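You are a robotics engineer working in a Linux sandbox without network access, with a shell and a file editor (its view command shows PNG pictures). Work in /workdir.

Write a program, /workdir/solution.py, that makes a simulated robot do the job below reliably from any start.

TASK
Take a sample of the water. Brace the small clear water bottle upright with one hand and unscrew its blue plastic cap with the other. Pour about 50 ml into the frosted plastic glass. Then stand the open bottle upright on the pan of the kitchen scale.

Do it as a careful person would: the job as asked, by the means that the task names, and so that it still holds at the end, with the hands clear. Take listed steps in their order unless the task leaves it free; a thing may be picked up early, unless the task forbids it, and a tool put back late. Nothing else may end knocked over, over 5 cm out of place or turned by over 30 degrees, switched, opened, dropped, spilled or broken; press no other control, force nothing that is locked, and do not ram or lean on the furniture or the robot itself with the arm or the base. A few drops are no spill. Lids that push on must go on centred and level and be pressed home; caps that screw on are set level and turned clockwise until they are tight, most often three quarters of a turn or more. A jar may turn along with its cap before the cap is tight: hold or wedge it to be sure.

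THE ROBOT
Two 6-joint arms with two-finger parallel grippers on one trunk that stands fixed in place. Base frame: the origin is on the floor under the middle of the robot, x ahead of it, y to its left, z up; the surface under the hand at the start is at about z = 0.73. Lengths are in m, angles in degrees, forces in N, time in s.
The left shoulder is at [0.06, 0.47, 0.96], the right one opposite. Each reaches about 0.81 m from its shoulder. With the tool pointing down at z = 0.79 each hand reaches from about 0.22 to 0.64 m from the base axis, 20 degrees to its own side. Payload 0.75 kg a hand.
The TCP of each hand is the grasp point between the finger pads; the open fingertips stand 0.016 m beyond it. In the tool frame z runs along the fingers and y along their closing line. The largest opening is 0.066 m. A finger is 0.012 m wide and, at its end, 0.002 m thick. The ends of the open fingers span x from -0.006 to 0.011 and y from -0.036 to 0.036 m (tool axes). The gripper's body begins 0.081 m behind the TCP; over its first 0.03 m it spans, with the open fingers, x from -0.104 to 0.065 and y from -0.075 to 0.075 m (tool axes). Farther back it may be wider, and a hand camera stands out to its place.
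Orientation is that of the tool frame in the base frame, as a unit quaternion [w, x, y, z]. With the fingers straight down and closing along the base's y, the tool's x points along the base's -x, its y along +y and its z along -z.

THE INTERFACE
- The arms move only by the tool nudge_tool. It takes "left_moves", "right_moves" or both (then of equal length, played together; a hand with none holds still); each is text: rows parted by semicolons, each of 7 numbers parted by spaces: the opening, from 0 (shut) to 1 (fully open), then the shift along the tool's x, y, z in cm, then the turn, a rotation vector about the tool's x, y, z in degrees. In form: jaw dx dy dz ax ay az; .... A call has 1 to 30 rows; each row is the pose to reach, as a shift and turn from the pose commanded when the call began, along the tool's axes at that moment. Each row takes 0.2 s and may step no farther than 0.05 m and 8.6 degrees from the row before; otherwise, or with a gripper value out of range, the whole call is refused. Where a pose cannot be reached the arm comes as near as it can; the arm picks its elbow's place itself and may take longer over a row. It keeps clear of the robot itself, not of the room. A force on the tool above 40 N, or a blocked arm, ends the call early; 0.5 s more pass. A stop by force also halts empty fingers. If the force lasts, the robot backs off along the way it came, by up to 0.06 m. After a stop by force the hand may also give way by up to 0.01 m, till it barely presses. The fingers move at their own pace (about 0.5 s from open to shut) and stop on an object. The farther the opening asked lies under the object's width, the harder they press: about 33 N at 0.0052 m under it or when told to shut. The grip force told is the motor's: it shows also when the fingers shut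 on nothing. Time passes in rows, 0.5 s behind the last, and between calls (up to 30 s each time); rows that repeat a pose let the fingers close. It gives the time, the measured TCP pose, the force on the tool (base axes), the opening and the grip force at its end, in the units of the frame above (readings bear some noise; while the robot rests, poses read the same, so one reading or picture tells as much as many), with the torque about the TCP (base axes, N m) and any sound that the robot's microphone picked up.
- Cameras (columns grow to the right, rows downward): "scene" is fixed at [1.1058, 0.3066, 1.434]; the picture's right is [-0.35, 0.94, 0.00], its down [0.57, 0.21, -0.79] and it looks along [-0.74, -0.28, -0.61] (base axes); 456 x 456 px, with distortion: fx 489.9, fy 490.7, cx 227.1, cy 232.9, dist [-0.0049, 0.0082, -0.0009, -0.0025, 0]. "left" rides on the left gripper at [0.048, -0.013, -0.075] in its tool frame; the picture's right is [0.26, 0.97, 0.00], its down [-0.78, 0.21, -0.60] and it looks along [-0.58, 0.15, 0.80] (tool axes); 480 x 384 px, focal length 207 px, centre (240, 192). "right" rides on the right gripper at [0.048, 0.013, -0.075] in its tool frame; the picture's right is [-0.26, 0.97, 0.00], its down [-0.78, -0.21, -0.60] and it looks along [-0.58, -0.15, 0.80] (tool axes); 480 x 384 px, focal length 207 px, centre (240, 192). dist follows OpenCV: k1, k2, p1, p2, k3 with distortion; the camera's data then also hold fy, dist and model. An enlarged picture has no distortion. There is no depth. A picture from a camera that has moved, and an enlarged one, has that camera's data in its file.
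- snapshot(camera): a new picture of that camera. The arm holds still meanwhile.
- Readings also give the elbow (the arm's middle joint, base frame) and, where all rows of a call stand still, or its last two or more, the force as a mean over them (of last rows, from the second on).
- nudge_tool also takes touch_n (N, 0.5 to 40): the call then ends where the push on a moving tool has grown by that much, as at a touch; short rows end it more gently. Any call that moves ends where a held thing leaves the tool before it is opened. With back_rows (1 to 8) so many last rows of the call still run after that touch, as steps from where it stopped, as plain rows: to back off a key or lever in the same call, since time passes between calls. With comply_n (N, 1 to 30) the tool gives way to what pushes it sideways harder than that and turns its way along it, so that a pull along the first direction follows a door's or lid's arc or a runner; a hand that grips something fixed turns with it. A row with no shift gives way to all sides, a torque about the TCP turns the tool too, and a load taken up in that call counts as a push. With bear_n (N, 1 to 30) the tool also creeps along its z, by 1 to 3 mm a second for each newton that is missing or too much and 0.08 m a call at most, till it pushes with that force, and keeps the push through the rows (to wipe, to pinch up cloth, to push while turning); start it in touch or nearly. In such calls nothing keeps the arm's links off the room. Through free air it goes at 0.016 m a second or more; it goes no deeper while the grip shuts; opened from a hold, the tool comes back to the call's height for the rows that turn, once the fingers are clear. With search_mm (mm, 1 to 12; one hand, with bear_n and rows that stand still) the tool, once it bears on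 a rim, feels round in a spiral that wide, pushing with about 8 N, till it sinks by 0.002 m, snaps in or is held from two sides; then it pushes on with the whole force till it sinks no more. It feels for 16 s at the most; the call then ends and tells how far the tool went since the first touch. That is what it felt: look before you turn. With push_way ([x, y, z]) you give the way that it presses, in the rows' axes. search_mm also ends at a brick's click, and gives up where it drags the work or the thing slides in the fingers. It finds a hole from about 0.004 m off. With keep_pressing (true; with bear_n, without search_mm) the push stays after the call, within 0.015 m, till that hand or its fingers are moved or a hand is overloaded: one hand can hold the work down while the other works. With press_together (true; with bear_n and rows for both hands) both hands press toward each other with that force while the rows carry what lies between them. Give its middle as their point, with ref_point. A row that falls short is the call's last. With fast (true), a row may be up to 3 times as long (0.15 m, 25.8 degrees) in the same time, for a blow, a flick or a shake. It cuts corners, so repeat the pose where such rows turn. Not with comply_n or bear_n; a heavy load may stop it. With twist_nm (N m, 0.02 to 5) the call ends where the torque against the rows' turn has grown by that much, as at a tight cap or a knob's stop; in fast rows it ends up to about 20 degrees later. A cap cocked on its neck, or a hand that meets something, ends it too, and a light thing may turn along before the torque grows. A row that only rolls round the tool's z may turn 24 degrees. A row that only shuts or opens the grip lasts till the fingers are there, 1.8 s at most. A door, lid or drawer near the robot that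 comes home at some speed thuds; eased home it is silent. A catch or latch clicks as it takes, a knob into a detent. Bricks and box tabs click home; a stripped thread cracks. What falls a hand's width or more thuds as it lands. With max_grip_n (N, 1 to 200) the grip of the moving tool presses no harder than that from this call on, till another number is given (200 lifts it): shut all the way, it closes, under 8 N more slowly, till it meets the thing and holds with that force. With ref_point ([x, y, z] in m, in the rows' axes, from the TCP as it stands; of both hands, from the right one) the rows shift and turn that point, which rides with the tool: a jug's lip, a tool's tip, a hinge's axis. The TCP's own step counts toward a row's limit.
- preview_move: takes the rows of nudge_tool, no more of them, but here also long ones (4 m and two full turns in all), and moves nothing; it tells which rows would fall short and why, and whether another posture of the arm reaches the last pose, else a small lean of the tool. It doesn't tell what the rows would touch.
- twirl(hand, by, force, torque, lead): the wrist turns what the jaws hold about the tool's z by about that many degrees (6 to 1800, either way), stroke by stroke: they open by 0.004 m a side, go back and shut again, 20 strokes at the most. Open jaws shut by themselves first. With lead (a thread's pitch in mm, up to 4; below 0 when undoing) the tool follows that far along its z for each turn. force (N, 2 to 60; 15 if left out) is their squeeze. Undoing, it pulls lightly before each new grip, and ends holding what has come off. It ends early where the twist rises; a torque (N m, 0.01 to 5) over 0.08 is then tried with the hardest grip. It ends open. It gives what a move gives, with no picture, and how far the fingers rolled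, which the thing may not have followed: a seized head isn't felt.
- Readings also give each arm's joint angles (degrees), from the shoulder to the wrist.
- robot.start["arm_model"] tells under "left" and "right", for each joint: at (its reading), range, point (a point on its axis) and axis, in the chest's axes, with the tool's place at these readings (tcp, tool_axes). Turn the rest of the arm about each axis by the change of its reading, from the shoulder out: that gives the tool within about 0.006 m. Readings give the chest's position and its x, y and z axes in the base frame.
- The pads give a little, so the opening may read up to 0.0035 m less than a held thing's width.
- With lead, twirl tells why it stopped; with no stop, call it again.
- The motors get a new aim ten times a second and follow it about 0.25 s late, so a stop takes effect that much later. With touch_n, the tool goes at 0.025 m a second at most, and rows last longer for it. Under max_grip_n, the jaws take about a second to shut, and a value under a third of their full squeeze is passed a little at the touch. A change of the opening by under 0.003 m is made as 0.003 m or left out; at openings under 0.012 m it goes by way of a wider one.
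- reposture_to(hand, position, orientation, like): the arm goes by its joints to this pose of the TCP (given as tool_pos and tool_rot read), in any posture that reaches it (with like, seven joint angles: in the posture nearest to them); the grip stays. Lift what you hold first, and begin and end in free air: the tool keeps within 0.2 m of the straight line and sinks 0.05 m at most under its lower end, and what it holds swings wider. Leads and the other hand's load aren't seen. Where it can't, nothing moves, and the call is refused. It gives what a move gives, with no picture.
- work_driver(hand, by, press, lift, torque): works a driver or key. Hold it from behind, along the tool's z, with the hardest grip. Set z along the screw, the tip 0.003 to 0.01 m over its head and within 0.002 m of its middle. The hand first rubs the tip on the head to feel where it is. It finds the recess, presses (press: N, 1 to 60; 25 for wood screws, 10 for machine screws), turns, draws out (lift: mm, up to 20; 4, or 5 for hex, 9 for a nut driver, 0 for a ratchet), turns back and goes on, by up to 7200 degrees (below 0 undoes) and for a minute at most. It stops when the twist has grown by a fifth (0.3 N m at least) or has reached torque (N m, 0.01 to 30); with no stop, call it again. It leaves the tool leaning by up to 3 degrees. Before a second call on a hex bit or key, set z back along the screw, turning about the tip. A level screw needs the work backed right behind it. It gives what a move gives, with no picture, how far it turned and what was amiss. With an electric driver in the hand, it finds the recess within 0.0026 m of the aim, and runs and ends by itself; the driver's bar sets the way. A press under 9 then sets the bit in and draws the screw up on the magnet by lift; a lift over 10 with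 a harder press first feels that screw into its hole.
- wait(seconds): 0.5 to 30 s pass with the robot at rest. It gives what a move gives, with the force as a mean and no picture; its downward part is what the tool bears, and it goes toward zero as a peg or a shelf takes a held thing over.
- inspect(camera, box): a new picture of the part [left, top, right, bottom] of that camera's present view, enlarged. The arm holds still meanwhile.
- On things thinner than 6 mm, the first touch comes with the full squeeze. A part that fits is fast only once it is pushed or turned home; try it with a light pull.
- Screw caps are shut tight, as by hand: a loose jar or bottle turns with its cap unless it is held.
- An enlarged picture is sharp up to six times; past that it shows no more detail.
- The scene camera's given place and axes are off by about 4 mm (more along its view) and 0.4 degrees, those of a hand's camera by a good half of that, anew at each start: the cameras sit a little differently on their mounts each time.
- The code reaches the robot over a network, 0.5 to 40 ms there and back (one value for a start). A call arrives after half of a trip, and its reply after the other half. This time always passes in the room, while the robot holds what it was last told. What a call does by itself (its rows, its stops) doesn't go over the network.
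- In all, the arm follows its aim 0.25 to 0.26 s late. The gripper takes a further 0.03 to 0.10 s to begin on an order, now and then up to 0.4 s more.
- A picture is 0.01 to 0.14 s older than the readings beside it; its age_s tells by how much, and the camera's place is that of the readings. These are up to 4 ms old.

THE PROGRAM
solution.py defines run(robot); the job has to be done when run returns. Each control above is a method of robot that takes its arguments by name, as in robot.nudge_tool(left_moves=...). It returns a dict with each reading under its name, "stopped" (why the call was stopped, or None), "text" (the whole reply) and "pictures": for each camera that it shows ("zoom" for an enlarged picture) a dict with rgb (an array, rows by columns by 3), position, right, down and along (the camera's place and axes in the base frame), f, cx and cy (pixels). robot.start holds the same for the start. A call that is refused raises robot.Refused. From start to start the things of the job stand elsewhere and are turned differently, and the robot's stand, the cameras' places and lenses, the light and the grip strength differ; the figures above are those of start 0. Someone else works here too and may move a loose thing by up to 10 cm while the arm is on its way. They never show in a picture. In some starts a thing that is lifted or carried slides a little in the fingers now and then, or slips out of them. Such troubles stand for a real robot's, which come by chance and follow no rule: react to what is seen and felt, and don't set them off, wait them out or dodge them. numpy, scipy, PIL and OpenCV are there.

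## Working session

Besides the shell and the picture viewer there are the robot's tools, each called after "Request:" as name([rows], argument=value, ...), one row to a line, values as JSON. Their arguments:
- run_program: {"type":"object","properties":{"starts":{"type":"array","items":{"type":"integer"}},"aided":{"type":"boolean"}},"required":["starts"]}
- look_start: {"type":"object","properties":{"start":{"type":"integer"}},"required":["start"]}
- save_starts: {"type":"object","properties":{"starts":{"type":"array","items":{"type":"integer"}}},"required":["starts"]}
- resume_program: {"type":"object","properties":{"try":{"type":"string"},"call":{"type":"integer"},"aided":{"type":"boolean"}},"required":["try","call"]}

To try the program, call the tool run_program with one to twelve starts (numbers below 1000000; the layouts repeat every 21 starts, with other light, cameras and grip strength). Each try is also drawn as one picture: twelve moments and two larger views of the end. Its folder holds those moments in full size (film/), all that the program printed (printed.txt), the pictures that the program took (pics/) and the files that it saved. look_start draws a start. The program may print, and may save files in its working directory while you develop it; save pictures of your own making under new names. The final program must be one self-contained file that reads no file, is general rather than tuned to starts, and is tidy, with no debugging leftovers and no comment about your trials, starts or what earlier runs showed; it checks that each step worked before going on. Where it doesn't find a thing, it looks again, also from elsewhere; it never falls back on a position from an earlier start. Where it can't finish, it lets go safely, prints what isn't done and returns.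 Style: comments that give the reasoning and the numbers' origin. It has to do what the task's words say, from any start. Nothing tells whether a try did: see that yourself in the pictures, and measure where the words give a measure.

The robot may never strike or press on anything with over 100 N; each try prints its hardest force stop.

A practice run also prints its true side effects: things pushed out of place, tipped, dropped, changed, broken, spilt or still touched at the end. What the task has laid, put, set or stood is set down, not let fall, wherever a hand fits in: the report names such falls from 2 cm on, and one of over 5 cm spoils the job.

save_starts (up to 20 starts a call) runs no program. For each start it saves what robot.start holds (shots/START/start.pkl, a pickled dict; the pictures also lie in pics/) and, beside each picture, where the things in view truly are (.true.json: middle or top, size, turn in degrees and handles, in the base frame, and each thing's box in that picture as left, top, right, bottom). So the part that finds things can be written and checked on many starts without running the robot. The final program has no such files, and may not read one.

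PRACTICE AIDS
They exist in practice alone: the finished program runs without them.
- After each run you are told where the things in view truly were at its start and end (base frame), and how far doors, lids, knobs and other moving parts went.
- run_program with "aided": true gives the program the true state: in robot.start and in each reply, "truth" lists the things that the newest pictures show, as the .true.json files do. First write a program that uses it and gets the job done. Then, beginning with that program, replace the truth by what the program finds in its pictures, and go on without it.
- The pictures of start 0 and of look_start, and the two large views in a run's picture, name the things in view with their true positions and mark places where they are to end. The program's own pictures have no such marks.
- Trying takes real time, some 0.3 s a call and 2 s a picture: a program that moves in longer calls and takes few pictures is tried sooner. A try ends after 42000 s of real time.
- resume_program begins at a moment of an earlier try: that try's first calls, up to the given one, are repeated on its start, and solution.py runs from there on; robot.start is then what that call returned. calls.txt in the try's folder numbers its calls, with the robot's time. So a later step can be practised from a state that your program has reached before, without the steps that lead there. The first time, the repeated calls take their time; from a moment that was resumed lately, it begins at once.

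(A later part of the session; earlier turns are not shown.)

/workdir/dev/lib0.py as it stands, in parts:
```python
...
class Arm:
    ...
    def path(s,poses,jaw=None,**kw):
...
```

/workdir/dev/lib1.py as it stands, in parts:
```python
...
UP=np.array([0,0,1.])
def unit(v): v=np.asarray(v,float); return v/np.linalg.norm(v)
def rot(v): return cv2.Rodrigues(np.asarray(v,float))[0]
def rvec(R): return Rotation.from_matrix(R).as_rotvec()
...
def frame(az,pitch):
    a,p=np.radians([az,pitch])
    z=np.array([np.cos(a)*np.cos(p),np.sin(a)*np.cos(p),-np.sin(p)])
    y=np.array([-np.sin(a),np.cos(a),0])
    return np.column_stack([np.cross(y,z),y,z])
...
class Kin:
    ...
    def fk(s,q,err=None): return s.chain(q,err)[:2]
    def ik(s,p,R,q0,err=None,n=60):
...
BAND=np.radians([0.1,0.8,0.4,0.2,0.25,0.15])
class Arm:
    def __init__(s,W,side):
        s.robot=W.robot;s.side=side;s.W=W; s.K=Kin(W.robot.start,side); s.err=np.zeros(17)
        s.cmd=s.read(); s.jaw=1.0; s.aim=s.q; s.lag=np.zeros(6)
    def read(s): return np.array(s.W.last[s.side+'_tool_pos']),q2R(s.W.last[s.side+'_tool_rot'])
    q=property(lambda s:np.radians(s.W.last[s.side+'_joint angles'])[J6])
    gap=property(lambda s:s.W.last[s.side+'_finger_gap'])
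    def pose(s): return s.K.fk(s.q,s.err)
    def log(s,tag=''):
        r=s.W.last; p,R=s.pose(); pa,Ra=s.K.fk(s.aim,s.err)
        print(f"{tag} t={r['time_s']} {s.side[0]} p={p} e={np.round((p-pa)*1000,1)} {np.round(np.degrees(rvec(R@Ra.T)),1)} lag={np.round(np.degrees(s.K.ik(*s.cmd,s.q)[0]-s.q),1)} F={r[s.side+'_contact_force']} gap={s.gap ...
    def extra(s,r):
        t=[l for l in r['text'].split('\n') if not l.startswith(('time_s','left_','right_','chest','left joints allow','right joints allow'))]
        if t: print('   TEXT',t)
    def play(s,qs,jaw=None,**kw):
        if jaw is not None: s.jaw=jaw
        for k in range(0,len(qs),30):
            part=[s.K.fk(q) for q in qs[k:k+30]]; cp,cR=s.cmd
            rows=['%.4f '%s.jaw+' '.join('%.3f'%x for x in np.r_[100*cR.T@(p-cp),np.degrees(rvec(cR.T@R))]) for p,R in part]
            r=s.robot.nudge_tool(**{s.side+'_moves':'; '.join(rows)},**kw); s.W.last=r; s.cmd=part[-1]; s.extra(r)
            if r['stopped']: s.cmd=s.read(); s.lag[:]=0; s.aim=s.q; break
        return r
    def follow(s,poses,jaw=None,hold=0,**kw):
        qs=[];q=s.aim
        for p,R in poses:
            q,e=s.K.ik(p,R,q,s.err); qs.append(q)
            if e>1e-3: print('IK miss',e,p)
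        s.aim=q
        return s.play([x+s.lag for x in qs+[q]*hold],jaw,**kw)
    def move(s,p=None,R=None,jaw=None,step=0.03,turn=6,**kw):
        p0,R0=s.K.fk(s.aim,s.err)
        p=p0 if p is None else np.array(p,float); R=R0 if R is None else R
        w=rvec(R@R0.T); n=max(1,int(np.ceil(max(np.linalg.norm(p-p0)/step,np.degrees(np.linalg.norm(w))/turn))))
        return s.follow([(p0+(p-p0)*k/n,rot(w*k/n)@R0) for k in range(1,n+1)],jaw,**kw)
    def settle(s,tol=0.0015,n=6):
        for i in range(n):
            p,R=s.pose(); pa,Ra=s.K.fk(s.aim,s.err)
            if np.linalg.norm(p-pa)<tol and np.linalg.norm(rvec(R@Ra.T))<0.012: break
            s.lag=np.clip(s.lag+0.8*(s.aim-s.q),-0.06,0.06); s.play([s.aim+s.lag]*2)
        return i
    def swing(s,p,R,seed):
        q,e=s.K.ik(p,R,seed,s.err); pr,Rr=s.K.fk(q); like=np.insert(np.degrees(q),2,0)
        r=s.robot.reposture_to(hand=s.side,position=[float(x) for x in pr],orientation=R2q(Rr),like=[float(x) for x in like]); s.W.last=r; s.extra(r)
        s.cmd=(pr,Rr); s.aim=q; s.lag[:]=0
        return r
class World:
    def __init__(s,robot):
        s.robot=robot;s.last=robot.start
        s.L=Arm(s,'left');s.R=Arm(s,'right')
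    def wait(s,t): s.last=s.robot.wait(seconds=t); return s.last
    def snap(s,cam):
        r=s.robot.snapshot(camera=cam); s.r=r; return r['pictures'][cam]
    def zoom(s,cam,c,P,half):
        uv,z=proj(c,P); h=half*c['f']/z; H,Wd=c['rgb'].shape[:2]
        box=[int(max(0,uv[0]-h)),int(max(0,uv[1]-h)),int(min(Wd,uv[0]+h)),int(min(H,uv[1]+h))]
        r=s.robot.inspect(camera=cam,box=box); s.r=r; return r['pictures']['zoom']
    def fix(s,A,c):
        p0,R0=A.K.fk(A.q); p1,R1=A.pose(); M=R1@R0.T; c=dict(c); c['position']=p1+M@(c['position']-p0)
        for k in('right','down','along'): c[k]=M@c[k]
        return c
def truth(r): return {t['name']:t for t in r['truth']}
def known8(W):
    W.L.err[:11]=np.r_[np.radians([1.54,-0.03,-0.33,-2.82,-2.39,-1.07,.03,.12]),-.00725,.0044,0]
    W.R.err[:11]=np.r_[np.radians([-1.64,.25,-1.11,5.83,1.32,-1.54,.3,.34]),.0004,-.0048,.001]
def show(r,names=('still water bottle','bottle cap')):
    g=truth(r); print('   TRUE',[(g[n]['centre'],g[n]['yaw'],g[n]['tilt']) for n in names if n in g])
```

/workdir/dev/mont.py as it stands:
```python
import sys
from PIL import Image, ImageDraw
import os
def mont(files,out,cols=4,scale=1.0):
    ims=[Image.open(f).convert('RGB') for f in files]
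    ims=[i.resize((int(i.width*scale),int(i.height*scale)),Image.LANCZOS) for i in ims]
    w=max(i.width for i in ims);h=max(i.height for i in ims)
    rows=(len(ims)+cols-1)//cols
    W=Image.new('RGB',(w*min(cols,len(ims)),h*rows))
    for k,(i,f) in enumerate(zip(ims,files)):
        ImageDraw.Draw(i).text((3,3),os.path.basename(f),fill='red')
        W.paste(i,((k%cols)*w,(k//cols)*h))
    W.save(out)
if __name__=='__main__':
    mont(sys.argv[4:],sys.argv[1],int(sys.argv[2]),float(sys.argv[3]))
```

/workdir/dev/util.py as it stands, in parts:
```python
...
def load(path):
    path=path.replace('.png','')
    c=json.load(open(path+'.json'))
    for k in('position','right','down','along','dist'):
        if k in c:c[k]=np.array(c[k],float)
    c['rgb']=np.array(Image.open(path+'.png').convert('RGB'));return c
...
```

Request:
run_program(starts=[8], aided=true)

```text
start 8: the program ran to its end; ended at 65 s after 30 calls; force stops 0; side effects: bottle blue is still touched; bottle blue/cap is still touched; picture: runs/007_start8/film.png
truly, at the start (base frame, m): still water bottle middle [0.37, -0.118, 0.826], turned -98.0 degrees; frosted plastic glass middle [0.464, 0.132, 0.763], turned 48.0 degrees; kitchen scale pan top [0.61, 0.118, 0.748], turned 0.0 degrees; bottle cap middle [0.37, -0.118, 0.918], turned -98.0 degrees; plastic spoon middle [0.267, -0.446, 0.785], turned -149.0 degrees; large plastic mug middle [0.251, -0.439, 0.773], turned 120.0 degrees
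truly, at the end (base frame, m): still water bottle middle [0.374, -0.122, 0.826], turned -112.0 degrees; frosted plastic glass middle [0.464, 0.132, 0.763], turned 48.0 degrees; kitchen scale pan top [0.61, 0.118, 0.748], turned 0.0 degrees; bottle cap middle [0.373, -0.122, 0.919], turned 39.0 degrees; kitchen scale tare button middle [0.665, 0.014, 0.749], slid to -0.0 (shut 0.0, open 0.002); plastic spoon middle [0.267, -0.446, 0.785], turned -149.0 degrees; kitchen scale middle [0.61, 0.1, 0.739], turned 0.0 degrees; large plastic mug middle [0.251, -0.439, 0.773], turned 120.0 degrees
truly, parts that move: kitchen scale tare button slides from 0 (shut) to 2 (open) mm: -0 at the start, -0 to -0 on the way, -0 at the end
above t=1.4 r p=[ 0.368  -0.1174  1.0514] e=[-2.   0.6 -6.6] [-0.8  0.5 -0.2] lag=[-0.3 -0.3 -0.7  0.1  0.2 -0.4] F=[-12.6, -14.3, -8.3] gap=0.066 gf=0.0 q=[51. 24. 59. -6. 98.  3.] 
L t=5.0 l p=[ 0.3246 -0.0295  0.8874] e=[ 1.1  0.4 -3.3] [0.6 0.5 0.1] lag=[ 0.1 -0.1  0.1  0.1 -0.8 -0.2] F=[2.0, -3.0, 5.9] gap=0.066 gf=0.2 q=[ 60.  36. 114.   2. -52.   2.] 
L t=5.9 l p=[ 0.3404 -0.0603  0.8407] e=[-1.7  4.9 -6.5] [1.  0.7 0.1] lag=[ 0.1  0.1 -1.1  0.  -0.2 -0.1] F=[-5.0, 10.5, 7.2] gap=0.066 gf=0.1 q=[ 60.  47. 104.   2. -52.   1.] 
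5
L t=11.3 l p=[ 0.3415 -0.0644  0.844 ] e=[-0.6  0.7 -3.3] [0.1 0.2 0.2] lag=[ 0.2 -2.   0.   0.   0.1 -0.2] F=[5.6, -7.5, -8.6] gap=0.066 gf=0.0 q=[ 60.  47. 103.   2. -52.   1.] 
in t=13.2 l p=[ 0.371  -0.122   0.8526] e=[-1.3  0.4 11.1] [-0.8 -0.3  0.1] lag=[ 0.1 -0.3 -0.8  0.1  0.3 -0.2] F=[-7.6, 13.4, 7.8] gap=0.066 gf=0.1 q=[ 60.  53.  85.   2. -42.   1.] 
   TRUE [([0.374, -0.121, 0.826], -111.0, 0), ([0.374, -0.121, 0.918], -111.0, 0)]
grip t=15.3 l p=[ 0.373  -0.1216  0.8525] e=[ 0.6  0.8 10.9] [-0.8 -0.2  0.4] lag=[ 0.2 -0.4 -0.6 -0.2  0.2 -0.1] F=[-4.8, 10.7, 8.0] gap=0.0525 gf=19.0 q=[ 60.  54.  85.   3. -41.   1.] 
   TRUE [([0.372, -0.122, 0.826], -111.0, 2), ([0.37, -0.124, 0.918], -111.0, 2)]
5
above t=21.2 r p=[ 0.37   -0.118   0.9578] e=[-0.   0.  -0.2] [ 0.   0.1 -0. ] lag=[-0.1 -2.5 -0.3 -0.   0.  -0.2] F=[6.7, 8.4, -3.0] gap=0.066 gf=0.1 q=[51. 24. 77. -6. 79.  2.] 
down t=22.5 r p=[ 0.3714 -0.1176  0.9397] e=[ 1.4  0.4 13.7] [ 1.1 -1.2  0.1] lag=[-0.1 -0.9 -0.1  0.2 -0.2 -0.2] F=[5.5, 4.4, 3.4] gap=0.066 gf=0.0 q=[51. 24. 81. -6. 73.  2.] 
2
down t=24.3 r p=[ 0.3702 -0.1181  0.927 ] e=[ 0.2 -0.1  1. ] [ 0.3 -0.  -0.1] lag=[ 0.1 -0.3 -0.4 -0.1  0.3 -0.1] F=[-5.0, -6.7, 0.1] gap=0.066 gf=0.0 q=[51. 25. 81. -6. 73.  2.] 
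   TEXT ['fingers rolled: -153.0', 'strokes: 5', 'stopped: the arm has no room for the strokes']
twirl t=65.4 r p=[ 0.3726 -0.1205  0.9316] e=[ 2.6 -2.5  5.6] [ -0.2  -0.1 156.3] lag=[  0.4  -0.1   0.2   0.2  -0.6 156.5] F=[-0.4, 1.2, 1.5] gap=0.0294 gf=22.8 q=[  50.   25.   81.   -6.   74. -154.] the arm has no room for the strokes
L t=65.4 l p=[ 0.375  -0.1219  0.8519] e=[ 2.7  0.5 10.3] [-0.9  0.2  0.7] lag=[ 0.3 -0.6 -0.2 -0.4 -0.1 -0.4] F=[-0.5, -0.4, -0.4] gap=0.0513 gf=23.4 q=[ 60.  54.  84.   3. -41.   2.] the arm has no room for the strokes
   TRUE [([0.374, -0.122, 0.826], -112.0, 0), ([0.373, -0.122, 0.919], 39.0, 0)]
```

```bash
cd /workdir; r=runs/007_start8; ls $r/pics/*.png; python3 dev/mont.py dev/v.png 4 0.85 $(ls $r/pics/*.png | grep -v /000_ | grep -v scene | tail -8)
```

```text
runs/007_start8/pics/000_left.png
runs/007_start8/pics/000_right.png
runs/007_start8/pics/000_scene.png
runs/007_start8/pics/012_left.png
runs/007_start8/pics/014_left.png
runs/007_start8/pics/016_left.png
runs/007_start8/pics/024_right.png
runs/007_start8/pics/029_right.png
runs/007_start8/pics/030_scene.png
runs/007_start8/pics/031_zoom.png
runs/007_start8/pics/034_right.png
runs/007_start8/pics/035_zoom.png
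```

View /workdir/dev/v.png

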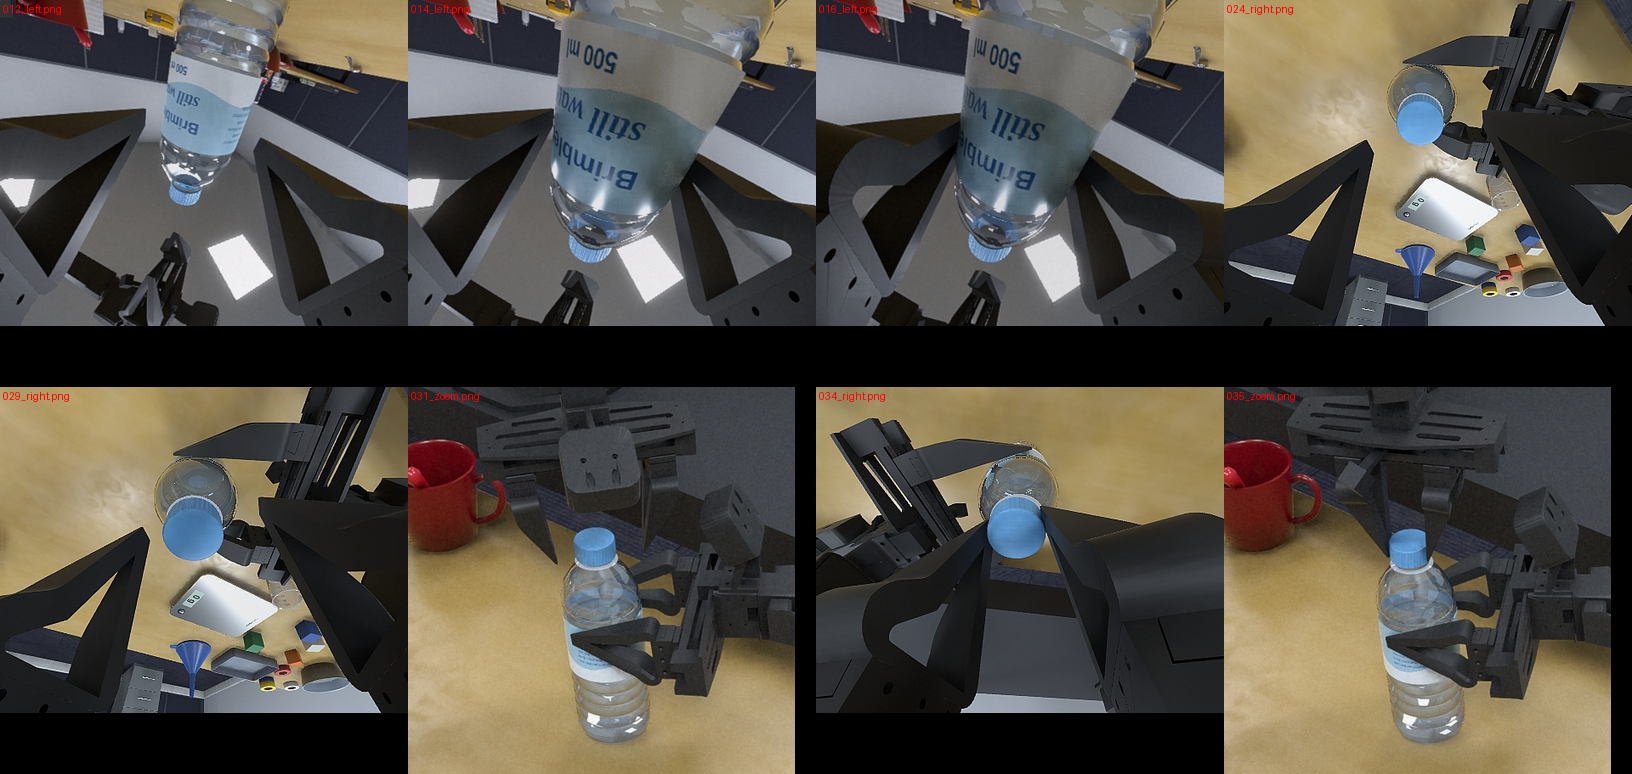

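```bash
cd /workdir; python3 - <<'E'
s=open('dev/lib1.py').read()
a=s.index("    def play(");b=s.index("    def swing(")
s=s[:a]+'''    def play(s,qs,jaw=None,**kw):
        """qs: wanted joint readings; the dead band is added here"""
        if jaw is not None: s.jaw=jaw
        for k in range(0,len(qs),30):
            q0=s.q; prev=q0; part=[]; 
            for q in qs[k:k+30]:
                d=q-prev; big=np.abs(d)>DEAD; s.way=np.where(big,np.sign(d),s.way); prev=np.where(big,q,prev)
                qc=q+s.mid+s.way*BAND; part.append(s.K.fk(qc))
            cp,cR=s.cmd
            rows=['%.4f '%s.jaw+' '.join('%.3f'%x for x in np.r_[100*cR.T@(p-cp),np.degrees(rvec(cR.T@R))]) for p,R in part]
            r=s.robot.nudge_tool(**{s.side+'_moves':'; '.join(rows)},**kw); s.W.last=r; s.cmd=part[-1]; s.extra(r)
            open('lag.txt','a').write(' '.join(map(str,[s.side,r['time_s'],s.gap,*np.degrees(np.r_[q0,s.q,qc,q,s.way]).round(2)]))+'\\n')
            if r['stopped']: s.cmd=s.read(); s.aim=s.q; break
            e=q-s.q; s.mid=np.clip(s.mid+np.where((e*s.way>0)|((s.q-q0)*s.way>DEAD),0.8*e,0),-.07,.07)
        return r
    def follow(s,poses,jaw=None,hold=1,**kw):
        qs=[];q=s.aim
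        for p,R in poses:
            q,e=s.K.ik(p,R,q,s.err); qs.append(q)
            if e>1e-3: print('IK miss',e,p)
        s.aim=q
        return s.play(qs+[q]*hold,jaw,**kw)
    def move(s,p=None,R=None,jaw=None,step=0.025,turn=6,**kw):
        p0,R0=s.K.fk(s.aim,s.err)
        p=p0 if p is None else np.array(p,float); R=R0 if R is None else R
        w=rvec(R@R0.T); n=max(1,int(np.ceil(max(np.linalg.norm(p-p0)/step,np.degrees(np.linalg.norm(w))/turn))))
        return s.follow([(p0+(p-p0)*k/n,rot(w*k/n)@R0) for k in range(1,n+1)],jaw,**kw)
    def settle(s,tol=0.0015,n=6):
        for i in range(n):
            p,R=s.pose(); pa,Ra=s.K.fk(s.aim,s.err)
            if np.linalg.norm(p-pa)<tol and np.linalg.norm(rvec(R@Ra.T))<0.012: break
            s.play([s.aim]*2)
        return i
    def roll(s,deg,rise=0,step=7.5,**kw):
        p0,R0=s.K.fk(s.aim,s.err); n=int(np.ceil(abs(deg)/step))
        return s.follow([(p0-R0[:,2]*rise*k/n,R0@rot([0,0,np.radians(deg)*k/n])) for k in range(1,n+1)],**kw)
'''+s[b:]
s=s.replace("s.lag=np.zeros(6)","s.mid=np.radians([0,-.6,0,0,0,0]); s.way=np.zeros(6)").replace("s.aim=q; s.lag[:]=0","s.aim=q; s.way[:]=0")
s=s.replace("class Arm:","DEAD=np.radians(0.12)\nclass Arm:")
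open('dev/lib1.py','w').write(s)
E
cat > solution.py <<'E'
import sys; sys.path.insert(0,'/workdir/dev')
from lib1 import *
import pickle
def run(robot):
    np.set_printoptions(suppress=True,precision=4,linewidth=250)
    W=World(robot); L,R=W.L,W.R; known8(W)
    g=truth(robot.start); b=np.array(g['bottle cap']['centre']); G=np.array(g['frosted plastic glass']['centre'])
    azr=np.degrees(np.arctan2(b[1]+.47,b[0]-.06))
    R.swing(b+[0,0,0.12],frame(azr-150,90),R.q); R.log('above')
    az=np.degrees(np.arctan2(b[1]-.47,b[0]-.06)); F=frame(az,5)
    P=np.r_[b[:2],0.835]
    L.swing(P-F[:,2]*0.10+[0,0,.04],F,np.radians([62,37,114,0,-52,0])); L.log('L')
    L.move(P-F[:,2]*0.05); L.log('L'); print(L.settle()); L.log('L')
    L.move(P+F[:,2]*0.005,step=0.006); L.log('in')
    W.snap('left'); show(W.r)
    L.move(jaw=0,hold=8,max_grip_n=20); L.log('grip')
    W.snap('left'); show(W.r); b=np.array(truth(W.r)['bottle cap']['centre']); bb=np.array(truth(W.r)['still water bottle']['centre'])
    p,Rg=L.pose(); a=unit(b-bb); a_t=Rg.T@a; m_t=Rg.T@(b+a*0.004-p); print(a_t,m_t)
    R.move(b+[0,0,.04]); R.log('above')
    R.move(b+[0,0,.011],step=.01); R.log('down');print(R.settle()); R.log('down')
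    for k in range(3):
        R.move(jaw=0,hold=8,max_grip_n=25); R.log('grip')
        R.roll(-300,0.002); R.log('rolled'); L.log('L')
        W.snap('left'); show(W.r)
        R.move(R.K.fk(R.aim,R.err)[0]+[0,0,.006],step=.002,hold=2); R.log('pull'); L.log('L')
        W.snap('left'); show(W.r); g=truth(W.r)
        if g['bottle cap']['centre'][2]-g['still water bottle']['centre'][2]>0.0995: break
        R.move(R.K.fk(R.aim,R.err)[0]-[0,0,.006],step=.002)
        R.move(jaw=0.65,hold=3); R.roll(300); R.log('back')
    R.move(b+[0,0,.06],step=.01); R.log('off'); W.snap('left'); show(W.r)
    C=np.array([.42,-.28,.73])
    R.move(C+[0,0,.24]); R.roll(150); R.move(C+[0,0,.04]); R.log('cap'); R.move(C+[0,0,.019],step=.005); R.log('cap');  R.settle(); R.log('cap'); W.snap('right'); show(W.r)
    R.move(jaw=0.8,hold=4); R.move(C+[0,0,.2]); W.snap('right'); show(W.r)
    # observer
    Fo=frame(55,22); eye=G+[0,0,.05]-0.22*unit(Fo[:,2]*[1,1,0]); po=eye-Fo@[.048,.013,-.075]
    R.move(jaw=1)
    R.swing(po+[0,0,.15],Fo,np.radians([50,40,90,0,-25,0])); R.log('obs')
    pickle.dump(dict(L=(L.cmd,L.aim,L.mid,L.way,L.jaw),R=(R.cmd,R.aim,R.mid,R.way,R.jaw),a_t=a_t,m_t=m_t,start=robot.start,po=po),open('/workdir/dev/state.pkl','wb'))
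E
```

```text
(no output)
```

Request:
run_program(starts=[8], aided=true)

```text
start 8: the program ran to its end; ended at 55 s after 34 calls; force stops 0; side effects: bottle blue is still touched; picture: runs/008_start8/film.png
truly, at the start (base frame, m): still water bottle middle [0.37, -0.118, 0.826], turned -98.0 degrees; frosted plastic glass middle [0.464, 0.132, 0.763], turned 48.0 degrees; kitchen scale pan top [0.61, 0.118, 0.748], turned 0.0 degrees; bottle cap middle [0.37, -0.118, 0.918], turned -98.0 degrees; plastic spoon middle [0.267, -0.446, 0.785], turned -149.0 degrees; large plastic mug middle [0.251, -0.439, 0.773], turned 120.0 degrees
truly, at the end (base frame, m): still water bottle middle [0.372, -0.118, 0.826], turned -98.0 degrees; frosted plastic glass middle [0.464, 0.132, 0.763], turned 48.0 degrees; kitchen scale pan top [0.61, 0.118, 0.748], turned 0.0 degrees; bottle cap middle [0.416, -0.285, 0.738], turned 50.0 degrees; kitchen scale middle [0.61, 0.1, 0.739], turned 0.0 degrees; kitchen scale tare button middle [0.665, 0.014, 0.749], slid to -0.0 (shut 0.0, open 0.002); plastic spoon middle [0.267, -0.446, 0.785], turned -149.0 degrees; large plastic mug middle [0.251, -0.439, 0.773], turned 120.0 degrees; wooden cube middle [0.555, 0.345, 0.75], turned -78.0 degrees; wooden cube middle [0.68, 0.262, 0.75], turned -82.0 degrees
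truly, parts that move: kitchen scale tare button slides from 0 (shut) to 2 (open) mm: -0 at the start, -0 to -0 on the way, -0 at the end; measuring tape hook slides from 0 (shut) to 45 (open) mm: -0 at the start, -0 to -0 on the way, -0 at the end
f=0.0 q=[ 51.  25.  81.  -6.  74. 152.] 
0
down t=18.4 r p=[ 0.3707 -0.1185  0.9282] e=[ 0.7 -0.5 -0.8] [-0.  -0.   0.2] lag=[ 0.1 -0.1 -0.3  0.   0.1 -0. ] F=[1.4, 1.0, 5.4] gap=0.066 gf=0.0 q=[ 51.  25.  81.  -6.  74. 152.] 
grip t=20.7 r p=[ 0.3695 -0.1204  0.9257] e=[-0.5 -2.4 -3.3] [-0.8  0.5 -0.2] lag=[ 0.1 -0.4 -0.3  0.1  0.1  0. ] F=[0.2, 0.5, 3.6] gap=0.0291 gf=22.4 q=[ 51.  26.  81.  -6.  74. 152.] 
rolled t=29.9 r p=[ 0.3686 -0.1187  0.9295] e=[-1.4 -0.7 -1.5] [-0.5  0.1  0.5] lag=[-0.5 -2.2 -0.1 -0.4  0.  -0.2] F=[0.6, 6.2, -4.8] gap=0.0291 gf=22.7 q=[  51.   25.   81.   -7.   74. -148.] 
L t=29.9 l p=[ 0.3765 -0.1233  0.8403] e=[ 4.2 -0.9  5.7] [-0.5  0.   0.3] lag=[ 0.1 -0.3 -0.1 -0.1 -0.1 -0.2] F=[1.3, 0.6, 5.9] gap=0.0501 gf=18.0 q=[ 60.  56.  83.   2. -41.   2.] 
   TRUE [([0.372, -0.118, 0.826], -98.0, 1), ([0.373, -0.12, 0.921], -161.0, 1)]
pull t=31.6 r p=[ 0.3705 -0.1175  0.9366] e=[ 0.5  0.5 -0.4] [-0.2  0.2  0.1] lag=[-0.4 -2.6 -0.4 -0.  -0.3  0.2] F=[0.9, 3.9, -7.5] gap=0.0291 gf=22.5 q=[  51.   25.   79.   -6.   75. -148.] 
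L t=31.6 l p=[ 0.3767 -0.1231  0.8403] e=[ 4.4 -0.7  5.7] [-0.6  0.3  0.4] lag=[ 0.1 -0.3 -0.1 -0.2 -0.1 -0.4] F=[0.9, 1.0, 5.0] gap=0.0501 gf=18.0 q=[ 60.  56.  83.   2. -41.   2.] 
   TRUE [([0.372, -0.118, 0.826], -98.0, 1), ([0.375, -0.119, 0.928], -162.0, 2)]
off t=33.4 r p=[ 0.3725 -0.1196  0.9797] e=[ 2.5 -1.6  1.7] [ 0.3 -0.3 -0.2] lag=[-0.1 -2.3 -0.5 -0.   0.   0.3] F=[-1.5, -0.3, -7.3] gap=0.0291 gf=22.7 q=[  51.   23.   74.   -6.   82. -148.] 
   TRUE [([0.372, -0.118, 0.826], -98.0, 1), ([0.376, -0.12, 0.972], -162.0, 2)]
cap t=42.5 r p=[ 0.4242 -0.2804  0.7718] e=[ 4.2 -0.4  1.8] [-0.  -0.7 -0.2] lag=[ 0.1 -0.4  0.2  0.3 -0.3 -0.3] F=[3.0, 0.4, 5.4] gap=0.0291 gf=22.9 q=[ 30.  30. 107.  -7.  42. -18.] 
cap t=44.2 r p=[ 0.4182 -0.2779  0.7494] e=[-1.7  2.1  0.4] [0.2 0.1 0.2] lag=[-0.  -0.3  0.   0.3 -0.3 -0.3] F=[3.2, 0.4, 4.8] gap=0.0291 gf=22.2 q=[ 30.  33. 108.  -6.  39. -18.] 
cap t=47.0 r p=[ 0.42   -0.281   0.7493] e=[ 0.  -1.   0.3] [-0.1  0.2  0.3] lag=[-0.2 -0.2 -0.9 -0.2  0.4  0.3] F=[-10.0, -5.2, 2.4] gap=0.0291 gf=22.9 q=[ 30.  33. 107.  -6.  39. -19.] 
   TRUE [([0.372, -0.118, 0.826], -98.0, 1), ([0.416, -0.286, 0.741], 48.0, 1)]
   TRUE [([0.372, -0.118, 0.826], -98.0, 1), ([0.416, -0.285, 0.738], 50.0, 0)]
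obs t=54.5 r p=[0.4006 0.0146 0.9752] e=[ 1.9 -1.4 -4.2] [-0.8  0.5 -0.2] lag=[ 0.2 -0.3  0.2 -0.6 -0.8  0.6] F=[0.8, 1.7, 5.3] gap=0.066 gf=0.0 q=[ 57.  21. 104.  -1. -12.  -4.]
```

```bash
cd /workdir; grep -n "" runs/008_start8/printed.txt | head -14 | cut -c1-200; tail -2 runs/008_start8/calls.txt; cat > solution.py <<'E'
import sys; sys.path.insert(0,'/workdir/dev')
from lib1 import *
import pickle
def run(robot):
    np.set_printoptions(suppress=True,precision=4,linewidth=250)
    S=pickle.load(open('/workdir/dev/state.pkl','rb')); now=robot.start; robot.start=S['start']
    W=World(robot); W.last=now; L,R=W.L,W.R; known8(W)
    for A,k in((L,'L'),(R,'R')): A.cmd,A.aim,A.mid,A.way,A.jaw=S[k]
    a_t,m_t,po=S['a_t'],S['m_t'],S['po']
    g=truth(robot.start); G=np.array(g['frosted plastic glass']['centre'])
    R.move(po+[0.05,-.2,.2])
    p,Rg=L.pose(); L.move(p+[0,0,.09]); L.log('lift')
    W.snap('left'); show(W.r)
    be=np.radians(-95); d=np.array([np.cos(be),np.sin(be),0]); h=np.cross(UP,d)
    Ru=frame(-30,5); v=Ru@a_t; Ru=rot(np.cross(v,UP))@Ru
    def pose(th):
        t=np.radians(th); M=rot(h*t); Rr=M@Ru
        lip=np.r_[G[:2],max(.818,.75+.192*np.cos(t)+.019*np.sin(t))]-0.008*d
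        return lip-M@d*0.012-Rr@m_t,Rr
    p,Rr=pose(45); L.move(p+[-.03,0,.09],Ru); L.log('there'); L.move(p+[0,0,.02],Rr); L.move(p); L.settle(); L.log('45')
    R.move(po+[0,-.05,.1]); R.move(po); R.settle(); R.log('obs')
    cr=W.snap('right'); cs=W.snap('scene'); W.snap('left'); show(W.r); cr=W.fix(R,cr)
    for th in (55,61,64,67,70,72,74,76,78,80):
        L.move(*pose(th),turn=2,step=.005); L.log(str(th)); W.zoom('right',cr,G+[0,0,.025],.07); show(W.r); W.wait(1.5); W.zoom('right',cr,G+[0,0,.025],.07); W.zoom('scene',cs,G+[0,0,.025],.08)
    W.snap('left'); W.snap('right'); W.snap('scene')
    L.follow([pose(t) for t in range(76,44,-4)]); W.zoom('right',cr,G+[0,0,.025],.07); W.zoom('scene',cs,G+[0,0,.025],.08)
E
```

```text
1:above t=2.0 r p=[ 0.3685 -0.1176  1.0321] e=[-1.5  0.4 -5.9] [-0.6  0.7  0.4] lag=[-0.1 -0.5 -0.4 -0.2 -0.   0.3] F=[-12.2, -13.9, -7.1] gap=0.066 gf=0.0 q=[ 51.  24.  64.  -6.  93. 152.] 
2:L t=5.6 l p=[ 0.324  -0.0301  0.8807] e=[ 0.5 -0.2 -3. ] [0.4 0.3 0.1] lag=[ 0.  -0.3  0.2 -0.  -0.4 -0.1] F=[2.3, -3.0, 5.7] gap=0.066 gf=0.2 q=[ 60.  37. 114.   2. -53.   1.] 
3:L t=6.9 l p=[ 0.3458 -0.0708  0.8313] e=[-1.   3.2 -8.1] [0.8 0.5 0.2] lag=[-0.  -0.3 -0.9 -0.3  0.3  0.1] F=[-6.2, 11.1, 8.0] gap=0.066 gf=0.0 q=[ 60.  49. 100.   2. -51.   1.] 
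4:4
5:L t=10.6 l p=[ 0.3464 -0.0737  0.8391] e=[-0.3  0.2 -0.2] [-0.2 -0.1 -0. ] lag=[ 0.2 -2.7  0.2  0.1 -0.2  0. ] F=[7.5, -12.3, -10.6] gap=0.066 gf=0.2 q=[ 60.  49. 100.   2. -51.   1.] 
6:in t=13.2 l p=[ 0.3717 -0.1244  0.8425] e=[-0.6 -1.9  7.9] [-0.7 -0.4 -0.1] lag=[ 0.  -0.5 -0.6 -0.   0.4  0.1] F=[-8.2, 14.4, 8.1] gap=0.066 gf=0.0 q=[ 60.  55.  84.   2. -42.   1.] 
7:   TRUE [([0.37, -0.118, 0.826], -98.0, 0), ([0.37, -0.118, 0.918], -98.0, 0)]
8:grip t=15.6 l p=[ 0.3748 -0.1232  0.8409] e=[ 2.5 -0.8  6.4] [-0.5  0.1  0.2] lag=[ 0.  -0.1 -0.4 -0.   0.  -0.3] F=[-3.5, 7.1, 7.0] gap=0.0504 gf=18.3 q=[ 60.  55.  83.   2. -41.   2.] 
9:   TRUE [([0.37, -0.118, 0.826], -98.0, 0), ([0.37, -0.118, 0.918], -98.0, 0)]
10:[-0.9968 -0.0051 -0.08  ] [-0.0802 -0.0022 -0.0133]
11:above t=17.1 r p=[ 0.3691 -0.1208  0.952 ] e=[-0.9 -2.8 -6. ] [-0.6  0.5 -0.4] lag=[ 0.  -0.  -0.4  0.  -0.  -0.1] F=[1.3, 2.1, 5.5] gap=0.066 gf=0.1 q=[ 51.  24.  78.  -6.  78. 152.] 
12:down t=18.4 r p=[ 0.3707 -0.1185  0.9282] e=[ 0.7 -0.5 -0.8] [-0.  -0.   0.2] lag=[ 0.1 -0.1 -0.3  0.   0.1 -0. ] F=[1.4, 1.0, 5.4] gap=0.066 gf=0.0 q=[ 51.  25.  81.  -6.  74. 152.] 
13:0
14:down t=18.4 r p=[ 0.3707 -0.1185  0.9282] e=[ 0.7 -0.5 -0.8] [-0.  -0.   0.2] lag=[ 0.1 -0.1 -0.3  0.   0.1 -0. ] F=[1.4, 1.0, 5.4] gap=0.066 gf=0.0 q=[ 51.  25.  81.  -6.  74. 152.] 
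33 52.3 s nudge_tool
34 54.5 s reposture_to
```

Request:
resume_program(try="008_start8", call=34, aided=true)

```text
start 8: the program ran to its end; ended at 115 s after 79 calls; force stops 0; side effects: bottle blue tipped; bottle blue is still touched; picture: runs/009_start8/film.png
truly, at the start (base frame, m): still water bottle middle [0.37, -0.118, 0.826], turned -98.0 degrees; frosted plastic glass middle [0.464, 0.132, 0.763], turned 48.0 degrees; kitchen scale pan top [0.61, 0.118, 0.748], turned 0.0 degrees; bottle cap middle [0.37, -0.118, 0.918], turned -98.0 degrees; plastic spoon middle [0.267, -0.446, 0.785], turned -149.0 degrees; large plastic mug middle [0.251, -0.439, 0.773], turned 120.0 degrees
truly, at the end (base frame, m): still water bottle middle [0.467, 0.217, 0.84], turned -57.0 degrees; frosted plastic glass middle [0.464, 0.132, 0.763], turned 48.0 degrees; kitchen scale pan top [0.61, 0.118, 0.748], turned 0.0 degrees; wooden cube middle [0.555, 0.345, 0.75], turned -78.0 degrees; kitchen scale middle [0.61, 0.1, 0.739], turned 0.0 degrees; wooden cube middle [0.68, 0.262, 0.75], turned -82.0 degrees; wooden cube middle [0.485, 0.46, 0.75], turned -49.0 degrees; kitchen scale tare button middle [0.665, 0.014, 0.749], slid to -0.0 (shut 0.0, open 0.002); bottle cap middle [0.416, -0.285, 0.738], turned 50.0 degrees; wooden cube middle [0.69, 0.452, 0.75], turned -112.0 degrees; funnel middle [0.85, 0.15, 0.792], turned -70.0 degrees; sponge middle [0.55, 0.58, 0.746]; sorting tray middle [0.83, 0.36, 0.745], turned -87.0 degrees; wooden cube middle [0.35, 0.6, 0.75], turned -90.0 degrees
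truly, parts that move: kitchen scale tare button slides from 0 (shut) to 2 (open) mm: -0 at the start, -0 to -0 on the way, -0 at the end
 F=[-7.0, 6.3, 3.1] gap=0.0501 gf=17.9 q=[ 39.  29. 126.  35. -43. -66.] 
   TRUE [([0.47, 0.222, 0.838], -53.0, 54), ([0.416, -0.285, 0.738], 50.0, 0)]
61 t=85.7 l p=[0.4784 0.2147 0.8324] e=[ 0.1 -0.5  2.6] [-0.2 -0.4 -0.1] lag=[ 0.1 -0.5 -0.8  0.2 -0.4 -0.7] F=[-6.9, 7.2, 4.9] gap=0.0501 gf=18.3 q=[ 40.  31. 125.  39. -43. -74.] 
   TRUE [([0.469, 0.226, 0.828], -48.0, 60), ([0.416, -0.285, 0.738], 50.0, 0)]
64 t=88.8 l p=[0.4783 0.2167 0.8256] e=[-0.1  0.1  0.3] [0.2 0.1 0.3] lag=[-0.1 -0.4 -0.6 -0.7 -0.7 -0. ] F=[-7.1, 7.3, 4.3] gap=0.0501 gf=18.2 q=[ 40.  32. 124.  42. -43. -79.] 
   TRUE [([0.469, 0.228, 0.822], -45.0, 63), ([0.416, -0.285, 0.738], 50.0, 0)]
67 t=91.9 l p=[0.4795 0.2181 0.8212] e=[1.  0.2 0.5] [-0.1 -0.1 -0. ] lag=[ 0.1 -0.4 -0.6 -0.3 -0.6 -0.3] F=[-6.6, 7.6, 5.9] gap=0.0501 gf=18.3 q=[ 40.  33. 124.  44. -44. -82.] 
   TRUE [([0.47, 0.23, 0.818], -43.0, 66), ([0.416, -0.285, 0.738], 50.0, 0)]
70 t=95.1 l p=[0.4792 0.2194 0.8165] e=[0.6 0.4 0.6] [ 0.1 -0.2  0.1] lag=[ 0.1 -0.4 -0.5 -0.5 -0.5 -0.1] F=[-4.6, 4.2, 3.3] gap=0.0501 gf=18.3 q=[ 41.  34. 123.  46. -44. -86.] 
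   TRUE [([0.47, 0.23, 0.815], -39.0, 69), ([0.416, -0.285, 0.738], 50.0, 0)]
72 t=98.0 l p=[0.4781 0.2191 0.8117] e=[-0.5 -0.4 -0.9] [-0.1  0.2 -0.2] lag=[ 0.1 -0.5 -0.7 -0.  -0.7 -0.5] F=[-5.3, 7.1, 5.7] gap=0.0501 gf=18.2 q=[ 41.  34. 123.  47. -44. -88.] 
   TRUE [([0.469, 0.231, 0.811], -38.0, 71), ([0.416, -0.285, 0.738], 50.0, 0)]
74 t=100.9 l p=[0.4789 0.2203 0.8092] e=[0.2 0.3 0.1] [-0.1 -0.1  0.2] lag=[ 0.1 -0.5 -0.6 -0.2 -0.5 -0.5] F=[-6.9, 5.9, 5.5] gap=0.0501 gf=18.6 q=[ 42.  35. 122.  49. -45. -91.] 
   TRUE [([0.47, 0.231, 0.808], -35.0, 73), ([0.416, -0.285, 0.738], 50.0, 0)]
76 t=103.9 l p=[0.4787 0.2199 0.809 ] e=[-0.1 -0.4  0.2] [-0. -0.  0.] lag=[ 0.1 -0.5 -0.6 -0.4 -0.5 -0.4] F=[-7.7, 7.2, 4.4] gap=0.0501 gf=17.9 q=[ 42.  35. 122.  51. -45. -94.] 
   TRUE [([0.47, 0.232, 0.809], -32.0, 75), ([0.416, -0.285, 0.738], 50.0, 0)]
78 t=107.0 l p=[0.479  0.222  0.8087] e=[ 0.2  1.4 -2.9] [ 0.2  0.1 -0. ] lag=[ 0.3 -2.5 -0.6  0.  -0.5 -0.7] F=[-1.5, 1.9, -11.9] gap=0.0501 gf=18.1 q=[ 42.  35. 122.  52. -45. -97.] 
   TRUE [([0.47, 0.233, 0.809], -29.0, 77), ([0.416, -0.285, 0.738], 50.0, 0)]
80 t=110.2 l p=[0.4775 0.2224 0.81  ] e=[-1.3  1.6 -4.5] [0.5 0.2 0.1] lag=[ 0.2 -3.  -0.7 -0.1 -0.3 -0.6] F=[-1.6, 3.3, -14.3] gap=0.0501 gf=18.2 q=[  43.   35.  122.   54.  -45. -101.] 
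   TRUE [([0.469, 0.233, 0.812], -25.0, 80), ([0.416, -0.285, 0.738], 50.0, 0)]
```

```bash
cd /workdir; r=runs/009_start8; ls $r/pics/*.png | xargs -n1 basename | tr '\n' ' '; head -12 $r/printed.txt | cut -c1-220
```

```text
047_left.png 069_right.png 070_scene.png 071_left.png 073_zoom.png 075_zoom.png 076_zoom.png 079_zoom.png 081_zoom.png 082_zoom.png 084_zoom.png 087_zoom.png 088_zoom.png 090_zoom.png 092_zoom.png 093_zoom.png 095_zoom.png 098_zoom.png 099_zoom.png 101_zoom.png 103_zoom.png 104_zoom.png 106_zoom.png 109_zoom.png 110_zoom.png 112_zoom.png 114_zoom.png 115_zoom.png 117_zoom.png 120_zoom.png 121_zoom.png 123_zoom.png 125_zoom.png 126_zoom.png 127_left.png 128_right.png 129_scene.png 131_zoom.png 132_zoom.png lift t=58.6 l p=[ 0.3726 -0.1207  0.9034] e=[ -3.9   2.6 -27.6] [ 2.5  1.5 -0.1] lag=[-0.2 -3.6 -0.3 -0.2 -0.3  0.2] F=[10.0, -16.6, -15.1] gap=0.0501 gf=18.5 q=[ 60.  45.  87.   2. -31.   2.] 
   TRUE [([0.369, -0.115, 0.89], -99.0, 1), ([0.416, -0.285, 0.738], 50.0, 0)]
there t=62.1 l p=[0.4476 0.2022 0.9449] e=[ 0.2 -1.8  5.4] [-0.6 -0.7 -0.1] lag=[-0.4 -2.9  0.  -0.2 -0.4  0.1] F=[9.2, -8.3, -14.5] gap=0.0501 gf=18.7 q=[ 36.  18. 136.  12. -58.  -2.] 
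45 t=70.7 l p=[0.4767 0.2032 0.8486] e=[-0.7 -0.8 -0.9] [-0.1  0.  -0.1] lag=[-0.1 -3.  -0.7 -0.5 -0.1 -0.3] F=[-2.8, 1.2, -14.1] gap=0.0501 gf=17.7 q=[ 38.  29. 126.  29. -44. -53.] 
obs t=80.2 r p=[0.399  0.0163 0.8282] e=[ 0.4  0.3 -1.2] [-0.3  0.2 -0.4] lag=[ 0.  -2.6 -0.5 -0.4 -0.3  0.2] F=[-0.3, -2.4, -9.7] gap=0.066 gf=0.1 q=[ 57.  40. 106.  -4. -34.  -0.] 
   TRUE [([0.469, 0.212, 0.845], -59.0, 44), ([0.416, -0.285, 0.738], 50.0, 0)]
55 t=82.1 l p=[0.4796 0.2113 0.8445] e=[ 1.6 -0.3  6.5] [-0.5 -0.5 -0. ] lag=[ 0.2 -0.6 -0.7  0.1 -0.2 -0.7] F=[-7.0, 6.3, 3.1] gap=0.0501 gf=17.9 q=[ 39.  29. 126.  35. -43. -66.] 
   TRUE [([0.47, 0.222, 0.838], -53.0, 54), ([0.416, -0.285, 0.738], 50.0, 0)]
61 t=85.7 l p=[0.4784 0.2147 0.8324] e=[ 0.1 -0.5  2.6] [-0.2 -0.4 -0.1] lag=[ 0.1 -0.5 -0.8  0.2 -0.4 -0.7] F=[-6.9, 7.2, 4.9] gap=0.0501 gf=18.3 q=[ 40.  31. 125.  39. -43. -74.] 
   TRUE [([0.469, 0.226, 0.828], -48.0, 60), ([0.416, -0.285, 0.738], 50.0, 0)]
64 t=88.8 l p=[0.4783 0.2167 0.8256] e=[-0.1  0.1  0.3] [0.2 0.1 0.3] lag=[-0.1 -0.4 -0.6 -0.7 -0.7 -0. ] F=[-7.1, 7.3, 4.3] gap=0.0501 gf=18.2 q=[ 40.  32. 124.  42. -43. -79.] 
   TRUE [([0.469, 0.228, 0.822], -45.0, 63), ([0.416, -0.285, 0.738], 50.0, 0)]
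```

```bash
cd /workdir; r=runs/009_start8/pics; python3 dev/mont.py dev/v.png 4 0.85 $r/{069_right,071_left,081_zoom,098_zoom,109_zoom,114_zoom,120_zoom,125_zoom,131_zoom,127_left,126_zoom,132_zoom}.png
```

```text
(no output)
```

View /workdir/dev/v.png

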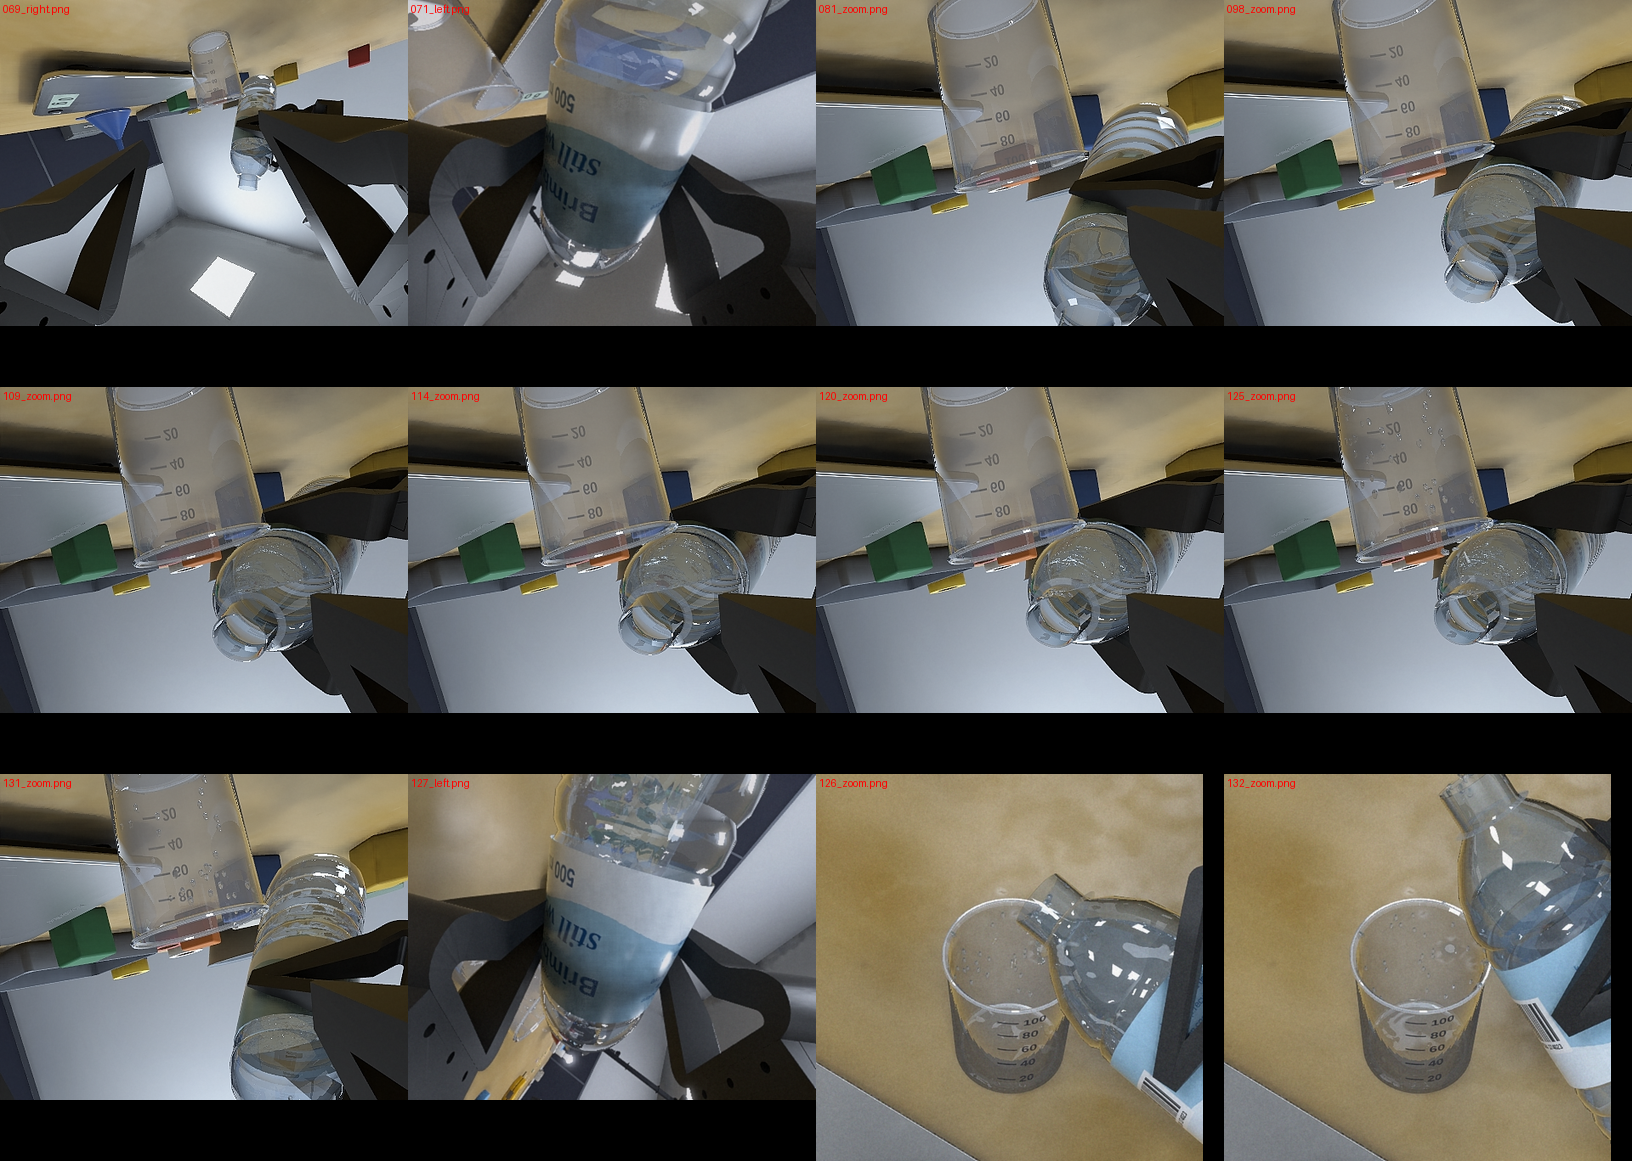

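```bash
cd /workdir; python3 - <<'E'
s=open('solution.py').read()
a=s.index("    R.move(po+[0,-.05,.1])")
s=s[:a]+'''    def eye(az,el,dist,pitch):
        Fo=frame(az,pitch); e=G-dist*frame(az,el)[:,2]; return e-Fo@[.048,.013,-.075],Fo
    po,Fo=eye(55,15,.24,28)
    R.move(po+[0,-.05,.1],Fo); R.move(po); R.settle(); R.log('obs')
    cr=W.snap('right'); cs=W.snap('scene'); cr=W.fix(R,cr)
    L.follow([pose(t) for t in range(48,77,3)])
    W.zoom('right',cr,G+[0,0,.012],.065); W.zoom('scene',cs,G+[0,0,.01],.065)
    for th in (79,81,82,83,84,85,86):
        L.move(*pose(th),turn=2,step=.005,hold=0); L.log(str(th))
        for k in range(3):
            W.zoom('right',cr,G+[0,0,.012],.065); 
            if k==0: show(W.r); W.zoom('scene',cs,G+[0,0,.01],.065)
            if k<2: W.wait(1)
    L.follow([pose(t) for t in range(82,44,-4)]); W.zoom('right',cr,G+[0,0,.012],.065); W.zoom('scene',cs,G+[0,0,.01],.065)
    for el,pitch in((6,15),(25,35),(40,65),(55,75)):
        po,Fo=eye(55,el,.24,pitch)
        if pitch==65: R.move(R.pose()[0]+[0,-.05,.05]); R.swing(po,Fo,np.radians([57,20,100,0,40,0]))
        else: R.move(po,Fo)
        cr=W.fix(R,W.snap('right')); W.zoom('right',cr,G,.055)
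'''
open('solution.py','w').write(s)
E
```

```text
(no output)
```

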